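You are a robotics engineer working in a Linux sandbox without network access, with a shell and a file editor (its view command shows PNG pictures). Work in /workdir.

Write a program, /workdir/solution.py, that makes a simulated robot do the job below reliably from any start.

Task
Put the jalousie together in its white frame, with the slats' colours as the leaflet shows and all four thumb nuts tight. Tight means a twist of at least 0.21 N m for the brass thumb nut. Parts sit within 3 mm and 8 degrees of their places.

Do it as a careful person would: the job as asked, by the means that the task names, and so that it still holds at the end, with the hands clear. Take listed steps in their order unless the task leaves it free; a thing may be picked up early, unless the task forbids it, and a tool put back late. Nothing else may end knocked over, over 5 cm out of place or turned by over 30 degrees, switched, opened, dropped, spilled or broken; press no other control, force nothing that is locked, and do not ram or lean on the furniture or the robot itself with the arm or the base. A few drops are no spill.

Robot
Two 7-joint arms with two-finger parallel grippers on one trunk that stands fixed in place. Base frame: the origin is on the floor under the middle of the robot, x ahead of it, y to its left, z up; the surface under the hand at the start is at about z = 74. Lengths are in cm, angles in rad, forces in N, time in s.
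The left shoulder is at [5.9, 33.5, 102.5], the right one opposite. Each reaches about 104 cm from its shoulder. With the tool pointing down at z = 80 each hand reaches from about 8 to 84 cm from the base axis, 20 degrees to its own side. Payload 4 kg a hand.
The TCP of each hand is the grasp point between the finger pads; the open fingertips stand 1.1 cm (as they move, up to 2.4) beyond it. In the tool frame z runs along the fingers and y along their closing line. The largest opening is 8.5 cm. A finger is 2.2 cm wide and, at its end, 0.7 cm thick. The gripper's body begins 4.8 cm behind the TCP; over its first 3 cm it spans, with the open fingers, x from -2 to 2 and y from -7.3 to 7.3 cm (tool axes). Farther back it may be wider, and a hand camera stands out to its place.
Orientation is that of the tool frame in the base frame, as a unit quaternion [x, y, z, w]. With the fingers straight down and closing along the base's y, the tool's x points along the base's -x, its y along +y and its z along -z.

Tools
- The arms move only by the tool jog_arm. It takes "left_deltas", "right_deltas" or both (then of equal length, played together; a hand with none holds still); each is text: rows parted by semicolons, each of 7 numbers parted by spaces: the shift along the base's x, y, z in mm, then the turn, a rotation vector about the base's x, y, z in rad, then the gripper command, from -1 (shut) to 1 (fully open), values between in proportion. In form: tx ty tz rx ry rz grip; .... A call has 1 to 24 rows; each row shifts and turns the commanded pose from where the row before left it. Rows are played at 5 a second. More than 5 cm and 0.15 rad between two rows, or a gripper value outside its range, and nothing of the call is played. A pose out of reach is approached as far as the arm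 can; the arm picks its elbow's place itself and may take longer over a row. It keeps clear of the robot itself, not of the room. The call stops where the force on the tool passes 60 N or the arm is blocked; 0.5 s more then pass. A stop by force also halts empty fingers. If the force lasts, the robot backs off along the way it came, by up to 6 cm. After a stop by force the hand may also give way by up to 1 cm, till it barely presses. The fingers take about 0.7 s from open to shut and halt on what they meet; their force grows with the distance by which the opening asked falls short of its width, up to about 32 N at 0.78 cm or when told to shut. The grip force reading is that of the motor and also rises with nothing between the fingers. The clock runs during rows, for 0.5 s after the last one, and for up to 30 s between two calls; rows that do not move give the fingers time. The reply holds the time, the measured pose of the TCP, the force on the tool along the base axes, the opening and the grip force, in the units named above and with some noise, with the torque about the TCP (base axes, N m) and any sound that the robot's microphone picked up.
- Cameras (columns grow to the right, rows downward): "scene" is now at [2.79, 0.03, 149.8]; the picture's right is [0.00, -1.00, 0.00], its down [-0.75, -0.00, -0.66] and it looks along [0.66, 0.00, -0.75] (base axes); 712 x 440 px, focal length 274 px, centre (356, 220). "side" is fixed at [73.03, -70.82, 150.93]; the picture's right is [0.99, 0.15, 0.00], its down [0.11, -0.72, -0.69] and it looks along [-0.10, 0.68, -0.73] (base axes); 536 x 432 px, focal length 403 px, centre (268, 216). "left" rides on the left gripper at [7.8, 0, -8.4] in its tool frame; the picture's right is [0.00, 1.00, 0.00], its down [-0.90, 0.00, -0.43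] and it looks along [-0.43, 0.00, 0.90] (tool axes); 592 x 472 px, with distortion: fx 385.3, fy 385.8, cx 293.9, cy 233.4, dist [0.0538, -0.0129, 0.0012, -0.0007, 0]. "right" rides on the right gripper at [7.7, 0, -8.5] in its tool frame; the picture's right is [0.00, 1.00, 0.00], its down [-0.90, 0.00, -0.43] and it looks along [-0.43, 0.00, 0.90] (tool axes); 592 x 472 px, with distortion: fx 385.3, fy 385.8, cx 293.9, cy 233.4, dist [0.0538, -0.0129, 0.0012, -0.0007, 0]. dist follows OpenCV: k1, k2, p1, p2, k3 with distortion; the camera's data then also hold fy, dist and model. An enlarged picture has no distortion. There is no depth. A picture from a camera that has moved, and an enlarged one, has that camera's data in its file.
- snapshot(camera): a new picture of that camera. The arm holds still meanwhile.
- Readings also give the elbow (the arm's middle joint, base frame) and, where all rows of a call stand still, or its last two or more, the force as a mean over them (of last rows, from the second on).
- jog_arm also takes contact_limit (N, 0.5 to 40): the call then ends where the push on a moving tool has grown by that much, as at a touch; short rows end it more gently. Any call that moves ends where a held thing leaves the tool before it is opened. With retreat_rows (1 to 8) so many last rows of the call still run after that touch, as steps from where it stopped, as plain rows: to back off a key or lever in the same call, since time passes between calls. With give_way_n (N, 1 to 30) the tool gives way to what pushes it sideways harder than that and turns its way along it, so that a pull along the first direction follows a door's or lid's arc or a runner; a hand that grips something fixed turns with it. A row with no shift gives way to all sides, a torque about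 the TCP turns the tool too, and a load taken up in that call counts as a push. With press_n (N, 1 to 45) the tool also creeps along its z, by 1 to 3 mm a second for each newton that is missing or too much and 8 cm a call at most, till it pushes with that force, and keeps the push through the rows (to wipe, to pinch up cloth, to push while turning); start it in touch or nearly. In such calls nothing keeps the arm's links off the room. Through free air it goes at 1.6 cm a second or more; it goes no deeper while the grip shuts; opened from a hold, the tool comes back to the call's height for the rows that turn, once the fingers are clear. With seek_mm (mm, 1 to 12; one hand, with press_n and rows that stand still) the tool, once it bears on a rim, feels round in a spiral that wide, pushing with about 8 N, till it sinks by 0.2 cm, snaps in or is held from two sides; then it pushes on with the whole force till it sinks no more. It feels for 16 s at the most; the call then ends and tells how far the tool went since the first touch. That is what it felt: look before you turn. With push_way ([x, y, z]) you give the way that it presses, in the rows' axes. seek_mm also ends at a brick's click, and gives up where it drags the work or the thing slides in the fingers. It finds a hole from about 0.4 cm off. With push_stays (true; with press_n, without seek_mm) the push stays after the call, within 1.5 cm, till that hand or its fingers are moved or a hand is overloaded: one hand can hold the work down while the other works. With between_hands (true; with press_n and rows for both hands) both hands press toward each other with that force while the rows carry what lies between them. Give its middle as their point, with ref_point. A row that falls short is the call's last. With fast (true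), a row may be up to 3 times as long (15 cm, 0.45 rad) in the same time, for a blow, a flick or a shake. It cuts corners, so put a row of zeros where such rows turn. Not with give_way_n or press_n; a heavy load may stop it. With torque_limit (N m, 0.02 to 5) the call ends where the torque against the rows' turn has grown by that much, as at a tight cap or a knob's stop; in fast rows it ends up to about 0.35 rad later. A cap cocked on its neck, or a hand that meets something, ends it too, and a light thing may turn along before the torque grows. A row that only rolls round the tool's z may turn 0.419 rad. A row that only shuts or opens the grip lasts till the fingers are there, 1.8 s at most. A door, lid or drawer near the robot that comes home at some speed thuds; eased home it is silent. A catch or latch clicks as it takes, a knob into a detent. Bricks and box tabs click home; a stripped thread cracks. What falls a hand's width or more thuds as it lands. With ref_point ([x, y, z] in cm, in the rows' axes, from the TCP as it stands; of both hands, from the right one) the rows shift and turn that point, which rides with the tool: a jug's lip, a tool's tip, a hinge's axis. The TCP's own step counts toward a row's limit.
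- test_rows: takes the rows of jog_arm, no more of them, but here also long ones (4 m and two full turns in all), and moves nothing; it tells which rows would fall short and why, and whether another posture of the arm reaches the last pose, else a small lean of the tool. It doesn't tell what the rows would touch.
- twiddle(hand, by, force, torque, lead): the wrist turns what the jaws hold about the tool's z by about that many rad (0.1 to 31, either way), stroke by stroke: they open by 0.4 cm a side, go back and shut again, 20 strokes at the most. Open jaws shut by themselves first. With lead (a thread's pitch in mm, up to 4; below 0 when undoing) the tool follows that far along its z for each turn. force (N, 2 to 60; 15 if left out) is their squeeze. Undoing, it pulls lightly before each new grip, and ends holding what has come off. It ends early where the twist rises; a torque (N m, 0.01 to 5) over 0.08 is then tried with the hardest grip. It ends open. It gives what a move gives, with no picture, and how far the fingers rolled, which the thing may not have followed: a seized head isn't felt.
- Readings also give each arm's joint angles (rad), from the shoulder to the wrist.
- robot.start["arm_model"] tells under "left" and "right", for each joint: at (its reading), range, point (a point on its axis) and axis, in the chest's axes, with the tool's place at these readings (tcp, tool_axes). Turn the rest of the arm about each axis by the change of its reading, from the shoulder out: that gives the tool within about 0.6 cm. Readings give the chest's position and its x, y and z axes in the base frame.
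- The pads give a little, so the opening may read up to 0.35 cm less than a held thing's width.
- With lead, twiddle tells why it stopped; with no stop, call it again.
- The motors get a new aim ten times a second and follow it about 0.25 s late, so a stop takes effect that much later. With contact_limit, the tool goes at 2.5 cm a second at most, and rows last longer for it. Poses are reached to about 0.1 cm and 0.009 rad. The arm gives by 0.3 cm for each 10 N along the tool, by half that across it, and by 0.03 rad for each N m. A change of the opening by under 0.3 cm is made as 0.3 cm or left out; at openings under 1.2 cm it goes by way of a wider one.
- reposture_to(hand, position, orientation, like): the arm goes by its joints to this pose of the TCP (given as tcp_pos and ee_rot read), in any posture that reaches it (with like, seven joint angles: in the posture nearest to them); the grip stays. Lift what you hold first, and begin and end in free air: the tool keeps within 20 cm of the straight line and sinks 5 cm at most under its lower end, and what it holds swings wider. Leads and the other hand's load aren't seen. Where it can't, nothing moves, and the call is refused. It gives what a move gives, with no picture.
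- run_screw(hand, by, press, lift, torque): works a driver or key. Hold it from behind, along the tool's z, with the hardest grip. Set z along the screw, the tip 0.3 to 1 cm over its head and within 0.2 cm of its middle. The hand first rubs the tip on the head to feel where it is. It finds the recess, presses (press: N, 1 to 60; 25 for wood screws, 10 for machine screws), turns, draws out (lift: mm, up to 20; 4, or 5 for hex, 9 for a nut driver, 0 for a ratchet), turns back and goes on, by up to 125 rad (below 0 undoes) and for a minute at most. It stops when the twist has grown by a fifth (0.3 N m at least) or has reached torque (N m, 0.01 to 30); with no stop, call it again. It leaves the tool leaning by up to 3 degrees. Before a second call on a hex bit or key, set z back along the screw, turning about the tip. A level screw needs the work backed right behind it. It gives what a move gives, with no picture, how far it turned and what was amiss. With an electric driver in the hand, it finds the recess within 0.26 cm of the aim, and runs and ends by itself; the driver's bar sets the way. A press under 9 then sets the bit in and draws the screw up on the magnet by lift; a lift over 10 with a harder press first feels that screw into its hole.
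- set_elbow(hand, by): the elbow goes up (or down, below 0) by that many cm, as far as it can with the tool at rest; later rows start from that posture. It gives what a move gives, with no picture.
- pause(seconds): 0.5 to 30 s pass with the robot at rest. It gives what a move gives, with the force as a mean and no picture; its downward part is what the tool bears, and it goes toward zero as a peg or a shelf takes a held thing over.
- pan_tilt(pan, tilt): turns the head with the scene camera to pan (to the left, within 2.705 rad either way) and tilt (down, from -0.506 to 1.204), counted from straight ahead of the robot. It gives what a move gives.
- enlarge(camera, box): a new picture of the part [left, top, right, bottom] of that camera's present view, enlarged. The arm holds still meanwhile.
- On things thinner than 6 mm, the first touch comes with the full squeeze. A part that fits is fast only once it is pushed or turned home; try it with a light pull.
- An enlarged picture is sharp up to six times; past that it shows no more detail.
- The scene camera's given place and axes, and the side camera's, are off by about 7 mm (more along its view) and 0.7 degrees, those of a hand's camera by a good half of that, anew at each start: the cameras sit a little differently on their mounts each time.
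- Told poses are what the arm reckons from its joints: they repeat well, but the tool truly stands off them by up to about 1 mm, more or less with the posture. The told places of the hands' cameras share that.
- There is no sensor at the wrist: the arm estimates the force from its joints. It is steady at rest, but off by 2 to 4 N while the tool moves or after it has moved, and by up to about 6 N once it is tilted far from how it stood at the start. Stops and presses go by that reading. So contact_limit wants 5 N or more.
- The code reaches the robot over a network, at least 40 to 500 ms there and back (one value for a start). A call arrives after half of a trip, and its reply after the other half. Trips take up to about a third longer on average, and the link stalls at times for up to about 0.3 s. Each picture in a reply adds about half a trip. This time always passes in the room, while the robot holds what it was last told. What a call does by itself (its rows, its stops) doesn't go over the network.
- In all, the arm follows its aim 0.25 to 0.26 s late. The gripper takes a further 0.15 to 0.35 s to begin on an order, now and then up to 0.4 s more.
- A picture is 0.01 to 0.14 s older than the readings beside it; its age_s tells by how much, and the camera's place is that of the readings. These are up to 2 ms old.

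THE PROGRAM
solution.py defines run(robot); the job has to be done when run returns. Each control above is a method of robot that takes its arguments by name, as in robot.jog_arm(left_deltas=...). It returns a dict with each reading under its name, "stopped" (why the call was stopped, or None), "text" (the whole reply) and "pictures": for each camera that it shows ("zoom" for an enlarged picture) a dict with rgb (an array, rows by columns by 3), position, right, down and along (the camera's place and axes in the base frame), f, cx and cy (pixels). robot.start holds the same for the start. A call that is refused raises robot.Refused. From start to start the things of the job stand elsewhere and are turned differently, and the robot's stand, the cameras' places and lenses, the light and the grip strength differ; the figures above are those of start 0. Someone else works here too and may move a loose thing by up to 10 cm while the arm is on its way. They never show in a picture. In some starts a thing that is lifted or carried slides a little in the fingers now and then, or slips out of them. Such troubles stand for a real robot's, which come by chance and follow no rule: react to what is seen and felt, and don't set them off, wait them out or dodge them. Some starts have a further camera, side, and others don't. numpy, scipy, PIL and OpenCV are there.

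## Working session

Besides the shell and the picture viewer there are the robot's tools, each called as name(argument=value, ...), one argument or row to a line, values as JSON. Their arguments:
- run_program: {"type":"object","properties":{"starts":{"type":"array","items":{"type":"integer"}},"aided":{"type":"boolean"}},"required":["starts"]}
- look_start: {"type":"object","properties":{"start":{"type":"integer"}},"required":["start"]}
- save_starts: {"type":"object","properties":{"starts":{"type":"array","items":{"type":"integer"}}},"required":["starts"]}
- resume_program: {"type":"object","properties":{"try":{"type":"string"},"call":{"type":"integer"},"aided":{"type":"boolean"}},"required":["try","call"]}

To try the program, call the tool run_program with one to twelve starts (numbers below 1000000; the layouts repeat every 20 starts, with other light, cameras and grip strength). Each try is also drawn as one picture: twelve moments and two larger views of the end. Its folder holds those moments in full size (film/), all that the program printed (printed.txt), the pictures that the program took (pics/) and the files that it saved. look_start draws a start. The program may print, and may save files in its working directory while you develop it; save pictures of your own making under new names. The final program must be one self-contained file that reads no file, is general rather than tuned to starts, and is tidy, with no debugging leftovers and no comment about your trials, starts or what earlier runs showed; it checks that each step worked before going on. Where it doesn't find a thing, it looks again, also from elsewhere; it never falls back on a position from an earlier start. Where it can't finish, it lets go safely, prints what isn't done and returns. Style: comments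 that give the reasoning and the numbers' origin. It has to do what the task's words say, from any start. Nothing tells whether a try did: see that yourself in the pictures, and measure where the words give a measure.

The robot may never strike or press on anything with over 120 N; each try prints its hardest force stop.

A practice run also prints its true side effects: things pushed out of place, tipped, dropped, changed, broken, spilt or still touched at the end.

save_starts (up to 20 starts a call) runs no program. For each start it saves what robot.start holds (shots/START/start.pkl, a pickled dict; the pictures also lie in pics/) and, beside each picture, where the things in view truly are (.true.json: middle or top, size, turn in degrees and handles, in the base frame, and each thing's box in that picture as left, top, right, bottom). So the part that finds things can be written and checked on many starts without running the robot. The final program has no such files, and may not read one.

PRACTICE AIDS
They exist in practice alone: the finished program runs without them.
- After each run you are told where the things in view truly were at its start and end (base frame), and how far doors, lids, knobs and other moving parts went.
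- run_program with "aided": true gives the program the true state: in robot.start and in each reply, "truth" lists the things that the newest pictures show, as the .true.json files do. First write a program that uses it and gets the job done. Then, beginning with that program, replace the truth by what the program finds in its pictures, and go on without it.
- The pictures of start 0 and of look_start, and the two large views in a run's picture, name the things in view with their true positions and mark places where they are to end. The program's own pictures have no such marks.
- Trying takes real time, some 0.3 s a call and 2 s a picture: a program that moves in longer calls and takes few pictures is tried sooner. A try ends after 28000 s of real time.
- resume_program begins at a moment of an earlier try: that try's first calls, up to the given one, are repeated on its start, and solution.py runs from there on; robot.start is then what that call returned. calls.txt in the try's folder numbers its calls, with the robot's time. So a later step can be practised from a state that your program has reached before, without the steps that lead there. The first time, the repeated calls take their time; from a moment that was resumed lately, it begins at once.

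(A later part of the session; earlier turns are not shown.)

```bash
cd /workdir; ls; ls dev runs; cat dev/xlib.py
```

```text
dev
mont.py
pics
runs
sh.py
shots
solution.py
start0
tools_dump.py
view
dev:
e1.py
e2.py
e3.py
e4.py
e5.py
e6.py
m1.py
m2.py
m3.py
m4.py
m_start1.npy
m_start1b.npy
vis.py
xlib.py

runs:
002_start19
003_start1
004_start1
005_start1
006_start1
007_start1
008_start1
009_start1
010_start0
010_start10
010_start19
import pickle
import numpy as np
from scipy.spatial.transform import Rotation as Rot
R0=np.diag([1.,-1.,-1.])
def rv(v): return Rot.from_rotvec(v).as_matrix()
def Rx(d): return rv([np.radians(d),0,0])
def Ry(d): return rv([0,np.radians(d),0])
def Rz(d): return rv([0,0,np.radians(d)])
def ori(yaw=0,lean=0,roll=0): return Rz(yaw)@Rx(roll)@Ry(-lean)@R0
def gcmd(w): return float(np.clip(w/8.5*2-1,-1,1))
class Bot:
    def __init__(s,robot):
        s.robot=robot; s.r=robot.start; s.cmd={}; s.grip={}; s.shots=[]
        for h in('left','right'):
            s.sync(h); s.grip[h]=gcmd(s.r[h+'_finger_gap'])
    def pose(s,h): return np.array(s.r[h+'_tcp_pos']),Rot.from_quat(s.r[h+'_ee_rot']).as_matrix()
    def sync(s,h): s.cmd[h]=s.pose(h)
    def rows(s,h,pts,step=4.0,turn=0.14):
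        p,R=s.cmd[h]; g=s.grip[h]; out=[]
        for pt in pts:
            p1=p if pt[0] is None else np.array(pt[0],float); R1=R if pt[1] is None else pt[1]
            if len(pt)>2 and pt[2] is not None: g=pt[2]
            w=Rot.from_matrix(R1@R.T).as_rotvec()
            n=max(1,int(np.ceil(max(np.linalg.norm(p1-p)/step,np.linalg.norm(w)/turn))))
            out+=[np.r_[(p1-p)*10/n,w/n,g]]*n; p,R=p1,R1
        return out
    def go(s,h,pts,step=4.0,turn=0.14,**kw):
        rows=s.rows(h,pts,step,turn)
        for i in range(0,len(rows),24):
            ch=rows[i:i+24]
            s.r=s.robot.jog_arm(**{h+'_deltas':';'.join(' '.join('%.5f'%x for x in r) for r in ch)},**kw)
            p,R=s.cmd[h]
            for r in ch: p=p+r[:3]/10; R=rv(r[3:6])@R
            s.cmd[h]=(p,R); s.grip[h]=ch[-1][6]
            if s.r['stopped']:
                print('STOP',s.r['stopped']); s.sync(h); break
        return s.r
    def show(s,h,tag=''):
        p,R=s.pose(h); pc,Rc=s.cmd[h]; r=s.r
        print(tag,h,'t',r['time_s'],'p',p,'dp',(p-pc).round(2),'dr',np.degrees(Rot.from_matrix(R@Rc.T).as_rotvec()).round(1),'F',r[h+'_ft_force'],'T',r[h+'_torque'],'gap',r[h+'_finger_gap'],r[h+'_gripper_force'],'q',np.round(r[h+'_joint angles'],2).tolist())
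    def extra(s):
        keys=('time_s','left_','right_','chest','head pan','left joints','right joints')
        t=[l for l in s.r['text'].split('\n') if not l.startswith(keys)]
        if t: print('   TEXT',t)
    def snap(s,cam,tag='',box=None):
        if box is None: r=s.robot.snapshot(camera=cam); c=r['pictures'][cam]
        else: r=s.robot.enlarge(camera=cam,box=[int(b) for b in box]); c=r['pictures']['zoom']
        c=dict(c); c.update(tag=tag,cam=cam,truth=r.get('truth'),read={k:v for k,v in s.r.items() if k not in('pictures','text','truth','arm_model')})
        s.shots.append(c); s.truth=r.get('truth'); return c
    def save(s): pickle.dump(s.shots,open('shots.pkl','wb'))
    def flip(s,h):
        p,R=s.cmd[h]; sg=1 if h=='left' else -1
        return [(p,Rz(sg*90)@R),(p,Rz(sg*180)@R)]
def things(r,name): return [t for t in r if name in t['name']]
def proj(c,p):
    d=np.array(p)-c['position']; z=d@c['along']
    return np.array([c['cx']+c['f']*(d@c['right'])/z, c['cy']+c['f']*(d@c['down'])/z])
def zbox(c,p,k):
    H,W=c['rgb'].shape[:2]; u,v=proj(c,p); w,h=W/k,H/k
    u=np.clip(u,w/2,W-w/2); v=np.clip(v,h/2,H-h/2)
    return [u-w/2,v-h/2,u+w/2,v+h/2]
from scipy.optimize import least_squares
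def fk(m,q):
    R=np.eye(3); t=np.zeros(3); pts=[]
    for p,a,d in zip(m['point'],m['axis'],np.asarray(q)-m['at']):
        p=np.array(p); pts.append(R@p+t); Q=rv(np.array(a)*d); t=R@(p-Q@p)+t; R=R@Q
    return R@m['tcp']+t,R@np.array(m['tool_axes']).T,pts
def ik(b,h,p,R,out=0.15):
    m=b.robot.start['arm_model'][h]; p=np.array(p)-b.robot.start['chest position']; sg=1 if h=='left' else -1
    S=np.array(m['point'][1]); W=p-30.95*R[:,2]; d=np.linalg.norm(W-S); u=(W-S)/d
    a=min((42.08**2-31.45**2+d*d)/(2*d),42.08); up=np.array([0,sg*out,1.]); up-=u*(up@u); up/=np.linalg.norm(up)
    E=S+a*u+np.sqrt(42.08**2-a*a)*up; lim=np.array(m['range']); best=None
    def f(q):
        t,Q,pts=fk(m,q); return np.r_[t-p,20*Rot.from_matrix(Q@R.T).as_rotvec(),.05*(pts[3]-E)]
    for q7 in(0,2,-2):
        s=least_squares(f,[0,.7,0,1.2,0,1.1,q7],bounds=(lim[:,0],lim[:,1]),max_nfev=40)
        if best is None or s.cost<best.cost-1e-3: best=s
        if best.cost<.01: break
    return best.x,best.cost
def repost(b,h,p,R):
    q,c=ik(b,h,p,R); print('ik',q.round(2),round(c,3))
    b.r=b.robot.reposture_to(hand=h,position=[float(x) for x in p],orientation=Rot.from_matrix(R).as_quat().tolist(),like=q.tolist())
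    b.cmd[h]=(np.array(p,float),R); b.show(h,'repost'); b.extra()
def tr(b,name,near=None):
    c=b.snap('scene','tr'); L=things(b.truth,name)
    if near is not None: L=[min(L,key=lambda t:np.linalg.norm(np.array(t['centre'])-near))]
    for t in L: print('   TRUTH',t['name'],t['centre'],t['yaw'],t['tilt'],t['foot_top_z'])
    return L
def szoom(b,p,k=6,cam='scene'):
    c=b.robot.start['pictures'][cam] if cam in b.robot.start['pictures'] else b.snap(cam)
    return b.snap(cam,'sz',zbox(c,p,k))
N=None
def fine(b,h,p,R,n=3,verbose=True):
    for i in range(n+1):
        pm,Rm=b.pose(h); e=np.array(p)-pm; w=Rot.from_matrix(R@Rm.T).as_rotvec()
        if verbose: print('  fine',i,e.round(2),np.degrees(w).round(2))
        if i==n or (np.abs(e).max()<.025 and np.abs(w).max()<.002): break
        pc,Rc=b.cmd[h]; b.go(h,[(pc+e,rv(w)@Rc),(N,N)])
def by(b,h,d,**kw): return b.go(h,[(b.cmd[h][0]+np.array(d),N)],**kw)
```

```bash
cd /workdir; cat dev/vis.py; cat dev/m3.py; cat dev/e6.py; cat sh.py
```

```text
import numpy as np, cv2, pickle
from scipy.spatial.transform import Rotation as Rot
from scipy.ndimage import map_coordinates, gaussian_filter
from scipy.optimize import least_squares
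def rv(v): return Rot.from_rotvec(v).as_matrix()
class Cam:
    def __init__(s,c,m=np.zeros(6)):
        s.c=c; s.rgb=c['rgb']; R=np.c_[c['right'],c['down'],c['along']]
        U,_,V=np.linalg.svd(R); R=U@V
        s.pos=np.array(c['position'])+R@m[:3]; s.R=R@rv(m[3:6])
        s.f=np.array([c['f'],c.get('fy',c['f'])]); s.c0=np.array([c['cx'],c['cy']]); s.k=c.get('dist')
    def px(s,P):
        q=(np.asarray(P,float)-s.pos)@s.R; xy=q[...,:2]/np.maximum(q[...,2:],1e-3)
        if s.k is not None:
            k1,k2,p1,p2,k3=s.k; x,y=xy[...,0],xy[...,1]; r2=np.minimum(x*x+y*y,1.5); g=1+k1*r2+k2*r2**2+k3*r2**3
            xy=np.stack([x*g+2*p1*x*y+p2*(r2+2*x*x),y*g+p1*(r2+2*y*y)+2*p2*x*y],-1)
        return xy*s.f+s.c0+OFF
    def ray(s,uv):
        xy=(np.asarray(uv,float)-s.c0-OFF)/s.f
        if s.k is not None: xy=cv2.undistortPoints(xy.reshape(-1,1,2),np.eye(3),np.array(s.k)).reshape(xy.shape)
        return np.concatenate([xy,np.ones(xy.shape[:-1]+(1,))],-1)@s.R.T
    def hit(s,uv,z,ax=2):
        d=s.ray(uv); return s.pos+d*((z-s.pos[ax])/d[...,ax])[...,None]
OFF=-0.5
def rectify(cam,o,eu,ev,nu,nv):
    j,i=np.meshgrid(np.arange(nu),np.arange(nv)); P=np.array(o)+j[...,None]*np.array(eu)+i[...,None]*np.array(ev)
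    uv=cam.px(P).astype(np.float32); return cv2.remap(cam.rgb,uv[...,0],uv[...,1],cv2.INTER_LINEAR)
def find_edges(cam,P,T,r,img=None):
    if img is None: img=gaussian_filter(cam.rgb.astype(np.float32).mean(2),0.7)
    u=cam.px(P); t=cam.px(P+0.01*T)-u; t/=np.linalg.norm(t,axis=1,keepdims=True); n=np.c_[-t[:,1],t[:,0]]
    s=np.arange(-r-1,r+1.01,0.5); prof=0
    for a in(-1.5,0,1.5):
        q=u[:,None]+s[None,:,None]*n[:,None]+a*t[:,None]
        prof=prof+map_coordinates(img,[q[...,1],q[...,0]],order=1,mode='nearest')/3
    g=np.abs(prof[:,2:]-prof[:,:-2]); k=np.argmax(g[:,1:-1],1)+1; i=np.arange(len(k))
    a,b,c=g[i,k-1],g[i,k],g[i,k+1]; d=s[1:-1][k]+0.25*(a-c)/np.minimum(a-2*b+c,-1e-6)
    H,W=img.shape; ok=(b>3)&(b>=a)&(b>=c)&(u[:,0]>r+2)&(u[:,0]<W-r-3)&(u[:,1]>r+2)&(u[:,1]<H-r-3)&(prof.max(1)>110)
    return u+d[:,None]*n,n,ok
from vis import *
import vis,sys
S=pickle.load(open('../runs/003_start1/shots.pkl','rb'))
names='fx fy yaw zt ox oy ix iy sx y0 pitch mw ang ze px py pz pr'.split()
g0=np.array([63.95,-5.54,-.3,78.35,8.8,13.7,5.85,11.5,6.75,8.1,2.7,0.88,35,78.2,7.6,12.5,80.6,.3]); NG=len(g0)
def edges(g):
    fx,fy,yaw,zt,ox,oy,ix,iy,sx,y0,pitch,mw,ang,ze,px,py,pz,pr=g; E=[]; t=np.tan(np.radians(ang))
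    for s in(1,-1):
        E+=[((s*ox,-oy+3,zt),(s*ox,oy-3,zt),30,None),((-ix+.3,s*oy,ze),(ix-.3,s*oy,ze),20,None),((-ix+.3,s*iy,ze),(ix-.3,s*iy,ze),15,None)]
        for k in range(8):
            y=y0-k*pitch
            for e in(1,-1):
                E.append(((s*(ix+.15),y+e*mw/2,zt),(s*(sx-.15),y+e*mw/2,zt),3,None))
                E.append(((s*ix,y+e*mw/2+.6*t,zt-.6),(s*ix,y+e*mw/2+2.6*t,zt-2.6),6,(-s,0,0)))
            E.append(((s*sx,y-.25,zt),(s*sx,y+.25,zt),3,None))
            E.append(((s*ix,y+.7,zt),(s*ix,y+2,zt),3,None))
    P=[];T=[];N=[]
    for a,b,n,nn in E:
        a,b=np.array(a),np.array(b); P.append(a+np.linspace(0,1,n)[:,None]*(b-a)); T.append(np.tile((b-a)/np.linalg.norm(b-a),(n,1))); N.append(np.tile(nn or(0,0,1),(n,1)))
    a=np.arange(12)*np.pi/6
    for s in(1,-1):
        for e in(1,-1):
            P.append(np.c_[s*px+pr*np.cos(a),e*py+pr*np.sin(a),0*a+pz]); T.append(np.c_[-np.sin(a),np.cos(a),0*a]); N.append(np.tile((0,0,1),(12,1)))
    R=rv([0,0,np.radians(yaw)]); return np.vstack(P)@R.T+[fx,fy,0],np.vstack(T)@R.T,np.vstack(N)@R.T
x=np.r_[g0,np.load('m_start1.npy')[14:],-.5]; use=list(range(15))
print(Cam(S[1],x[NG:]).hit((82,211),80.6),Cam(S[6],x[NG:]).hit((95,164),80.6))
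for r in(2,2,1.5,1.5,1,1,1,1):
    P,T,N=edges(x[:NG]); obs=[]; vis.OFF=x[-1]
    for i in use:
        c=Cam(S[i],x[NG:]); k=S[i]['f']/385
        q,n,ok=find_edges(c,P,T,max(1.5,round(r*k))); d=c.pos-P; ok&=(N*d).sum(1)/np.linalg.norm(d,axis=1)>.2; obs.append((q,n,ok,k))
    def res(x,sep=False):
        vis.OFF=x[-1]
        P=edges(x[:NG])[0]; L=[((Cam(S[i],x[NG:]).px(P[ok])-q[ok])*n[ok]).sum(1)/k for i,(q,n,ok,k) in zip(use,obs)]
        return L if sep else np.concatenate(L)
    x=least_squares(res,x,loss='cauchy',f_scale=.3,x_scale='jac').x
print(dict(zip(names,x[:NG].round(3).tolist())),x[NG:NG+3].round(3),np.degrees(x[NG+3:NG+6]).round(2),x[-1])
print([(len(l),float(round(np.median(np.abs(l)),2))) for l in res(x,True)])
np.save('m_start1b.npy',x[NG:NG+6])
# each view by itself: frame pose with the mount fixed
for i,(q,n,ok,k) in zip(use,obs):
    if k>1.5: continue
    f=lambda y:((Cam(S[i],x[NG:]).px(edges(np.r_[y[:3],x[3:NG]])[0][ok]+[0,0,y[3]])-q[ok])*n[ok]).sum(1)
    print(i,least_squares(f,np.r_[x[:3],0],loss='cauchy',f_scale=.3).x.round(3))
def run(robot):
    b=Bot(robot); T=robot.start['truth']; U=np.array([0,0,1.])
    F=np.array(things(T,'frame')[0]['centre']); F[2]=78.3
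    def near(name,p): return min(things(b.r['truth'],name),key=lambda t:np.linalg.norm(np.array(t['centre'])-p))
    def go(h,pts,**k):
        b.go(h,pts,**k); p,R=b.pose(h); pc,Rc=b.cmd[h]
        if np.linalg.norm(p-pc)>.4 or Rot.from_matrix(R@Rc.T).magnitude()>.03:
            b.show(h,'SHORT'); b.extra(); b.sync(h); repost(b,h,pc,Rc)
    PARK={'left':[32,55,100],'right':[32,-60,100]}
    for h,sg in(('left',1),('right',-1)):
        p,R=b.cmd[h]; go(h,b.flip(h),turn=.4); go(h,[(PARK[h],ori(0,0))])
    b.r=robot.pan_tilt(pan=0,tilt=.9); c=b.snap('scene','over')
    for y in(28,0,-30): b.snap('scene','over%d'%y,zbox(c,F+[-3,y,-2],4))
    b.snap('scene','leaf',zbox(c,F+[20,21,6],4))
    r=robot.test_rows(right_deltas='600 0 0 0 0 0 1;0 0 0 0 0 3 1'); print({k:v for k,v in r.items() if k!='truth'})
    def view(h,target,dist,yaw,lean,roll,tag):
        R=ori(yaw,lean,roll); al=R@np.array([-.43,0,.9]); cam=np.array(target)-al*dist
        go(h,[(cam-R@np.array([7.8,0,-8.4]),R),(N,N)]); print(tag,np.round(b.r[h+'_joint angles'],1).tolist(),end=' '); return b.snap(h,tag)
    L=15 if F[0]<62 else 25
    for a in[(0,L,0),(0,L,35),(90,35,0),(60,L-10,0),(-25,L-5,0)]: view('right',F+[-2,0,0],26,*a,'calR')
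    view('right',F+[-2,-24,-1.5],30,0,25,0,'battens')
    nuts=things(b.snap('scene','tr')['truth'],'nut'); nuts.sort(key=lambda t:-t['tilt'])
    for t in nuts[:2]:
        p=np.array(t['centre']); l=10 if p[0]<55 else 28 if p[0]<76 else 38
        view('right',p,19,0,l,0,'nutA'); view('right',p,19,0,l,25,'nutB')
    go('right',[([45,-35,98],ori(0,0))])
    for a in[(0,L+5,0),(-70,35,0),(-20,L+5,-30)]: view('left',F+[-2,3,0],28,*a,'calL')
    view('left',F+[1.5,28.7,0],24,0,L,0,'rack'); print()
    h='left'; R=ori(0,15)
    for s in sorted(things(b.r['truth'],'slat'),key=lambda t:t['centre'][1])[:8:2]:
        p=np.array(s['centre'])+[0,0,2.9]; go(h,[(p+6*U,R,gcmd(1.8))]); s2=near('slat',p)
        if s2['centre']!=s['centre']: print('MOVED',s,s2); continue
        go(h,[(p,R)],step=1.5); go(h,[(N,N,-1)]); rel=np.array(near('slat',p)['centre'])-b.pose(h)[0]
        for q in(p+5*U,np.r_[F[0]-13,p[1],p[2]+5],np.r_[F[0]-13,F[1]+15,p[2]+3],p+5*U):
            go(h,[(q,R)],step=3); t=near('slat',q-2.9*U); d=np.array(t['centre'])-b.pose(h)[0]-rel
            if np.abs(d).max()>.16 or t['tilt']>1 or b.r['stopped']: print('SLIDE',b.r['time_s'],(q-p).round(0),d.round(1),t['yaw'],t['tilt'],b.r[h+'_finger_gap'],b.r['stopped']); b.snap(h,'slide')
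            if b.r[h+'_finger_gap']<.3: break
        else: go(h,[(p+.1*U,R)],step=.6,contact_limit=8); go(h,[(N,N,gcmd(1.8))]); go(h,[(p+6*U,R)])
    b.save()
import sys,pickle,numpy as np,cv2
# usage: sh.py rundir cols scale idx...
S=pickle.load(open(sys.argv[1]+'/shots.pkl','rb'))
if len(sys.argv)==2:
    print([(i,s['tag']) for i,s in enumerate(S)]); sys.exit()
cols,sc=int(sys.argv[2]),float(sys.argv[3])
ims=[cv2.resize(S[int(i)]['rgb'],None,fx=sc,fy=sc,interpolation=cv2.INTER_AREA if sc<1 else cv2.INTER_CUBIC) for i in sys.argv[4:]]
w=max(i.shape[1] for i in ims);h=max(i.shape[0] for i in ims)
W=np.zeros((-(-len(ims)//cols)*h,cols*w,3),np.uint8)
for k,i in enumerate(ims):
    cv2.putText(i,sys.argv[4+k],(3,14),0,0.5,(255,0,255),1)
    W[(k//cols)*h:(k//cols)*h+i.shape[0],(k%cols)*w:(k%cols)*w+i.shape[1]]=i
cv2.imwrite('view/a.png',W[...,::-1])
```

```bash
cd /workdir; for r in 010_start0 010_start10 010_start19; do python3 sh.py runs/$r; ls runs/$r; done; cat runs/010_start19/printed.txt | cut -c1-400 | tail -20; python3 sh.py runs/010_start19 3 0.8 0 1 2 3 4 5 6 7 8 9 10
```

```text
[(0, 'over'), (1, 'over28'), (2, 'over0'), (3, 'over-30'), (4, 'leaf'), (5, 'calR'), (6, 'calR'), (7, 'calR'), (8, 'calR'), (9, 'calR'), (10, 'battens'), (11, 'tr'), (12, 'nutA'), (13, 'nutB'), (14, 'nutA'), (15, 'nutB'), (16, 'calL'), (17, 'calL'), (18, 'calL'), (19, 'rack'), (20, 'slide')]
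calls.txt
film
film.png
pics
printed.txt
shots.pkl
solution.py
[(0, 'over'), (1, 'over28'), (2, 'over0'), (3, 'over-30'), (4, 'leaf'), (5, 'calR'), (6, 'calR'), (7, 'calR'), (8, 'calR'), (9, 'calR'), (10, 'battens'), (11, 'tr'), (12, 'nutA'), (13, 'nutB'), (14, 'nutA'), (15, 'nutB'), (16, 'calL'), (17, 'calL'), (18, 'calL'), (19, 'rack'), (20, 'slide'), (21, 'slide')]
calls.txt
film
film.png
pics
printed.txt
shots.pkl
solution.py
[(0, 'over'), (1, 'over28'), (2, 'over0'), (3, 'over-30'), (4, 'leaf'), (5, 'calR'), (6, 'calR'), (7, 'calR'), (8, 'calR'), (9, 'calR'), (10, 'battens'), (11, 'tr'), (12, 'nutA'), (13, 'nutB'), (14, 'nutA'), (15, 'nutB'), (16, 'calL'), (17, 'calL'), (18, 'calL'), (19, 'rack'), (20, 'slide')]
calls.txt
film
film.png
pics
printed.txt
shots.pkl
solution.py
{'stopped': None, 'text': 'right hand would fall short: row 1, 2 (row 1: joint 4 at its end (1 is at the shoulder); short by 23.7 cm and 0.0 rad; no clear posture reaches the last pose from here)', 'right hand would fall short': 'row 1, 2 (row 1: joint 4 at its end (1 is at the shoulder); short by 23.7 cm and 0.0 rad; no clear posture reaches the last pose from here)', 'pictures': {}}
calR [1.2, 0.6, 0.9, 1.7, -0.5, 0.9, -0.2] calR [0.2, 0.4, 0.2, 2.0, -1.2, 0.7, 0.9] calR [0.1, 0.6, 0.0, 1.7, -0.8, 1.0, 2.0] calR [0.9, 0.7, 0.6, 1.4, -0.5, 1.2, 0.9] calR [1.2, 0.8, 1.1, 1.5, -0.6, 1.2, -0.5] battens [1.0, 0.2, 1.1, 2.2, -0.4, 0.5, 0.3] nutA [1.2, 0.6, 0.9, 2.2, -0.7, 0.5, 0.1] nutB [0.1, 0.5, 0.0, 2.4, -1.4, 0.4, 1.2] nutA [0.1, 0.3, 0.4, 2.4, -0.6, 0.3, 0.9] nutB [-0.5, 0.5, 
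STOP stopped in row 8 (left hand): the held thing left the tool; the commanded pose is now the measured one
SLIDE 118.3 [0. 0. 5.] [ 1.9 -0.  -4.6] -90.0 0 0.0 stopped in row 8 (left hand): the held thing left the tool; the commanded pose is now the measured one
```

View /workdir/view/a.png

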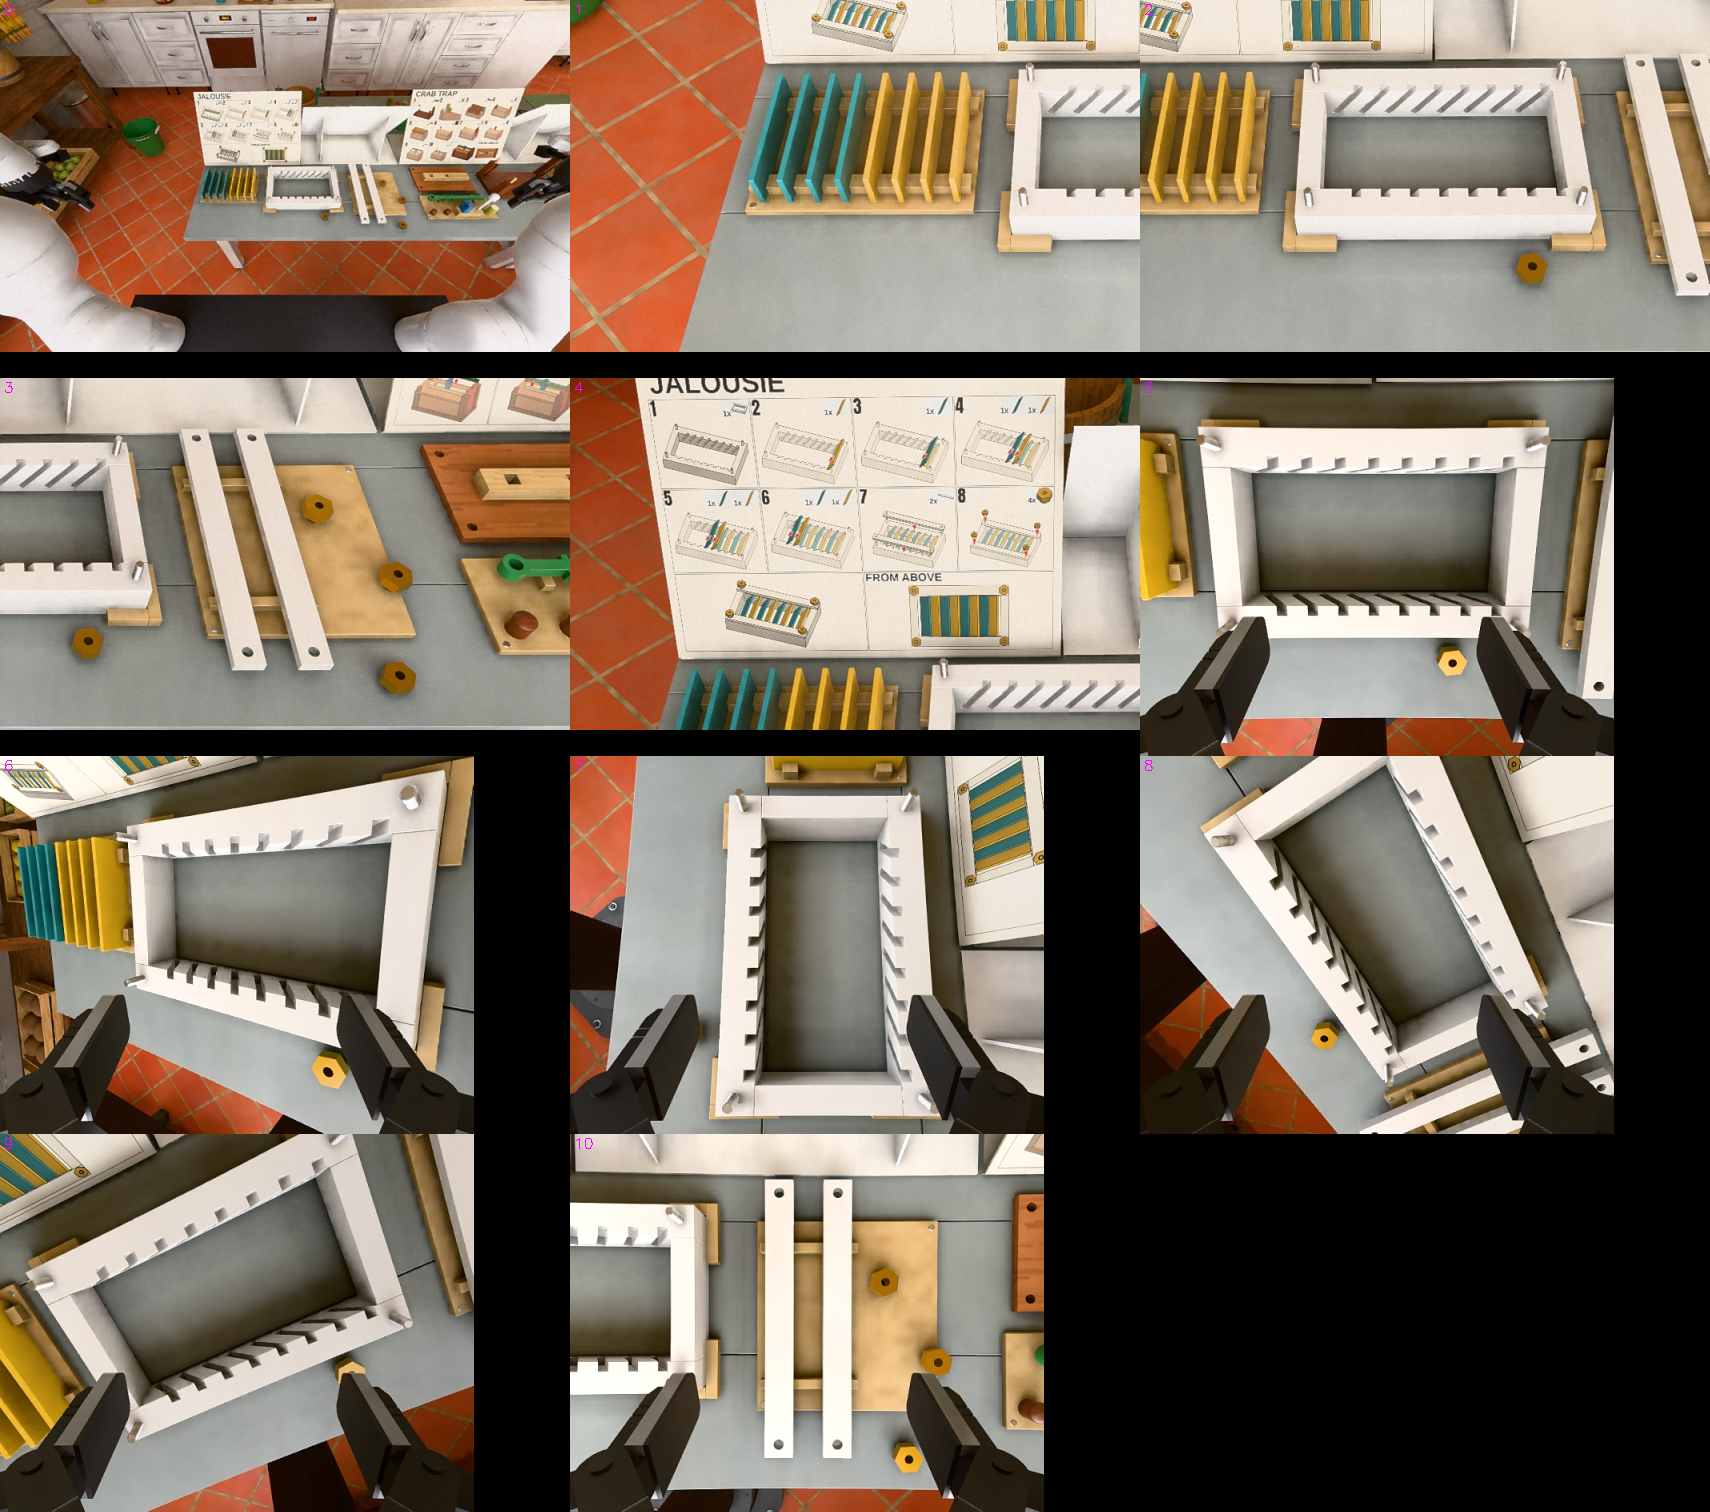

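```bash
cd /workdir; for r in 010_start0 010_start10 010_start19; do echo == $r; grep -v '^calR\|^{' runs/$r/printed.txt | cut -c1-300; tail -22 runs/$r/calls.txt | cut -c1-170; done; python3 - <<'E'
import pickle,cv2,numpy as np
ims=[]
for r in ('010_start0','010_start10','010_start19'):
    S=pickle.load(open(f'runs/{r}/shots.pkl','rb'))
    ims.append(np.vstack([S[19]['rgb'],S[-1]['rgb']]))
cv2.imwrite('view/a.png',cv2.resize(np.hstack(ims),None,fx=.85,fy=.85)[...,::-1])
E
```

```text
== 010_start0
STOP stopped in row 9 (left hand): the force on the tool changed by as much as was asked; the commanded pose now lies on the row's line, as far along as the tool got
STOP stopped in row 9 (left hand): the held thing left the tool; the commanded pose is now the measured one
SLIDE 148.1 [0. 0. 5.] [ 0.   2.6 -4.9] -90.0 0 0.0 stopped in row 9 (left hand): the held thing left the tool; the commanded pose is now the measured one
58 108.5 s jog_arm
59 111.4 s jog_arm
60 112.9 s jog_arm
61 115.0 s jog_arm
62 116.5 s jog_arm
63 119.2 s jog_arm
64 120.7 s jog_arm
65 122.1 s jog_arm
66 124.1 s jog_arm
67 126.2 s jog_arm
68 128.7 s jog_arm
69 131.7 s jog_arm
70 133.3 s jog_arm
71 134.6 s jog_arm
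72 136.1 s jog_arm
73 137.8 s jog_arm
74 139.5 s jog_arm
75 140.8 s jog_arm
76 142.9 s jog_arm
77 145.2 s jog_arm
78 148.1 s jog_arm
79 148.5 s snapshot
== 010_start10
SLIDE 79.7 [0. 0. 5.] [-0.1  0.  -0.2] -90.0 1 0.59 None
STOP stopped in row 4 (left hand): the held thing left the tool; the commanded pose is now the measured one
SLIDE 106.4 [-14.   0.   5.] [ 7.4  0.2 -5. ] -91.0 0 0.0 stopped in row 4 (left hand): the held thing left the tool; the commanded pose is now the measured one
57 77.7 s jog_arm
58 79.7 s jog_arm
59 79.8 s snapshot
60 82.5 s jog_arm
61 83.7 s jog_arm
62 84.7 s jog_arm
63 85.7 s jog_arm
64 87.3 s jog_arm
65 88.7 s jog_arm
66 89.8 s jog_arm
67 91.4 s jog_arm
68 93.2 s jog_arm
69 95.5 s jog_arm
70 98.1 s jog_arm
71 99.4 s jog_arm
72 100.5 s jog_arm
73 101.5 s jog_arm
74 103.0 s jog_arm
75 104.2 s jog_arm
76 105.2 s jog_arm
77 106.4 s jog_arm
78 106.5 s snapshot
== 010_start19
STOP stopped in row 8 (left hand): the held thing left the tool; the commanded pose is now the measured one
SLIDE 118.3 [0. 0. 5.] [ 1.9 -0.  -4.6] -90.0 0 0.0 stopped in row 8 (left hand): the held thing left the tool; the commanded pose is now the measured one
58 85.1 s jog_arm
59 87.7 s jog_arm
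60 89.5 s jog_arm
61 90.6 s jog_arm
62 91.7 s jog_arm
63 93.4 s jog_arm
64 94.7 s jog_arm
65 95.8 s jog_arm
66 97.5 s jog_arm
67 99.4 s jog_arm
68 101.5 s jog_arm
69 104.2 s jog_arm
70 105.5 s jog_arm
71 106.7 s jog_arm
72 107.8 s jog_arm
73 109.6 s jog_arm
74 111.2 s jog_arm
75 112.3 s jog_arm
76 114.0 s jog_arm
77 116.1 s jog_arm
78 118.3 s jog_arm
79 118.5 s snapshot
```

View /workdir/view/a.png

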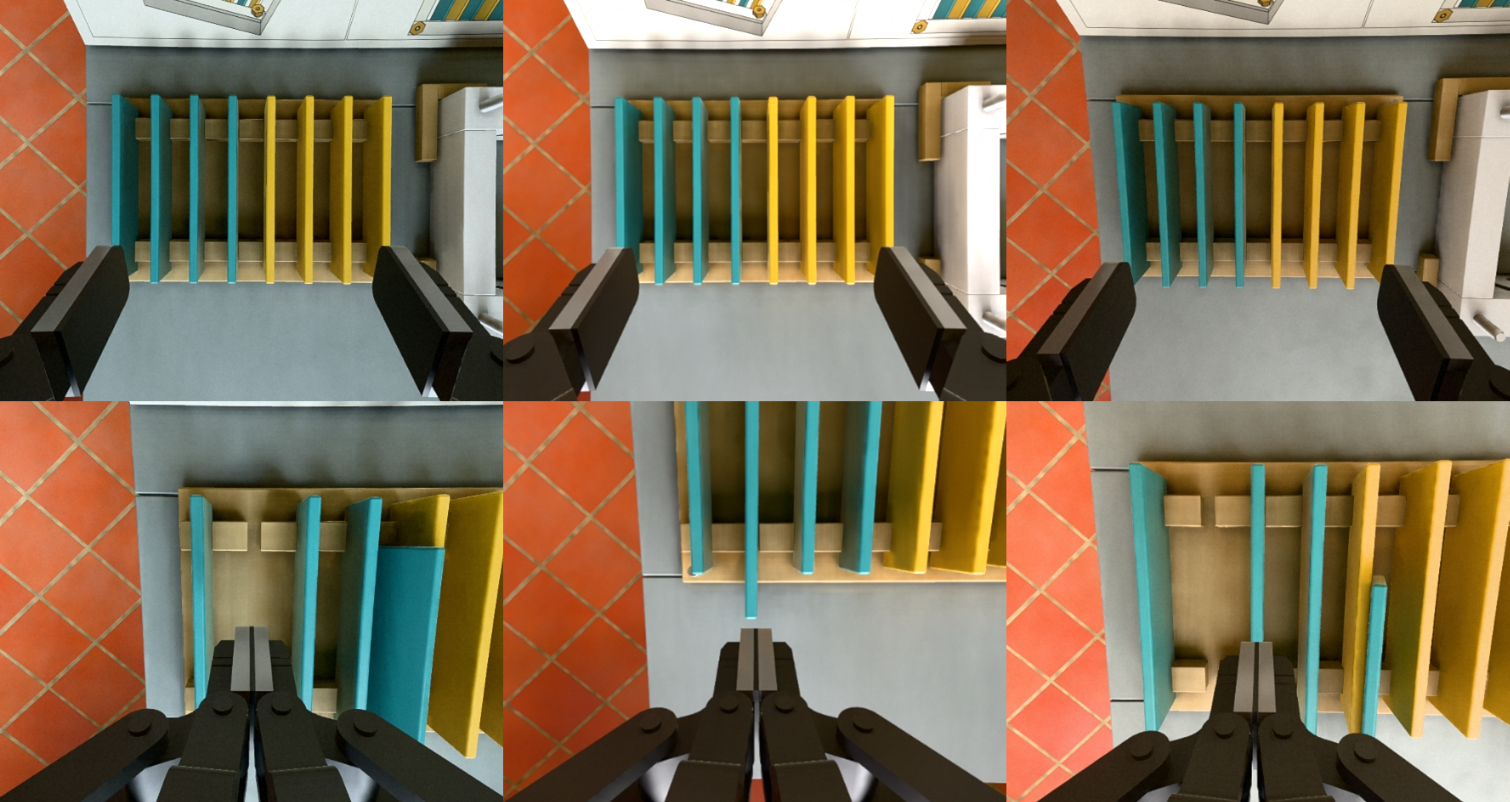

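```bash
cd /workdir; python3 - <<'E'
import pickle,cv2,numpy as np
rows=[]
for r in ('010_start0','010_start10'):
    S=pickle.load(open(f'runs/{r}/shots.pkl','rb'))
    rows.append(np.hstack([S[12]['rgb'],S[13]['rgb'],cv2.resize(S[3]['rgb'],(764,472))]))
    print([ (t['centre'],t['yaw'],t['tilt']) for t in S[11]['truth'] if 'nut' in t['name']])
cv2.imwrite('view/a.png',cv2.resize(np.vstack(rows),None,fx=.85,fy=.85)[...,::-1])
s=pickle.load(open('shots/0/start.pkl','rb'))
print(s['arm_model']['right']); print(S[11]['truth'][0]); print(s.keys())
E
```

```text
[([58.8, 4.9, 74.9], 52.0, 0), ([67.0, -39.7, 75.2], 26.0, 49), ([72.5, -41.4, 74.9], -28.0, 0), ([74.7, -32.9, 75.7], 105.0, 0)]
[([46.9, -42.9, 74.9], 38.0, 0), ([50.4, -41.7, 75.3], -102.0, 90), ([70.9, -51.8, 74.9], -146.0, 0), ([48.2, -52.7, 74.9], -101.0, 0)]
{'at': [-0.00838, 0.54716, -0.66323, 1.28927, 0.33039, 1.41302, 2.50821], 'range': [[-3.05433, 3.05433], [-2.19911, 2.19911], [-3.05433, 3.05433], [0.03491, 2.53073], [-3.05433, 3.05433], [-2.04204, 2.04204], [-3.05433, 3.05433]], 'point': [[6.0, -33.0, -12.84], [6.0, -33.54, 0.0], [16.94, -34.27, 17.97], [27.55, -33.85, 36.14], [43.81, -21.16, 33.07], [52.23, -14.95, 31.41], [52.23, -14.93, 14.67]], 'axis': [[0.0, 0.0, 1.0], [0.0083, 1.0, 0.0], [-0.5203, 0.0043, -0.854], [-0.5191, 0.7924, 0.3203], [-0.7959, -0.5848, 0.1567], [-0.5921, 0.8059, -0.0001], [-0.0005, -0.0002, 1.0]], 'slides': [False, False, False, False, False, False, False], 'tcp': [52.24, -14.93, 0.46], 'tool_axes': [[-1.0, -0.0004, -0.0005], [-0.0004, 1.0, 0.0002], [0.0005, 0.0002, -1.0]]}
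{'name': 'jalousie slat', 'centre': [65.5, 27.6, 76.8], 'size': [0.6, 13.2, 4.0], 'yaw': -90.0, 'tilt': 0, 'foot_top_z': [74.8, 78.8]}
dict_keys(['stopped', 'text', 'time_s', 'left_tcp_pos', 'left_ee_rot', 'left_ft_force', 'left_torque', 'left_finger_gap', 'left_gripper_force', 'left_joint angles', 'left_elbow', 'right_tcp_pos', 'right_ee_rot', 'right_ft_force', 'right_torque', 'right_finger_gap', 'right_gripper_force', 'right_joint angles', 'right_elbow', 'chest position', 'chest axes', 'head pan, tilt', 'pictures', 'arm_model'])
```

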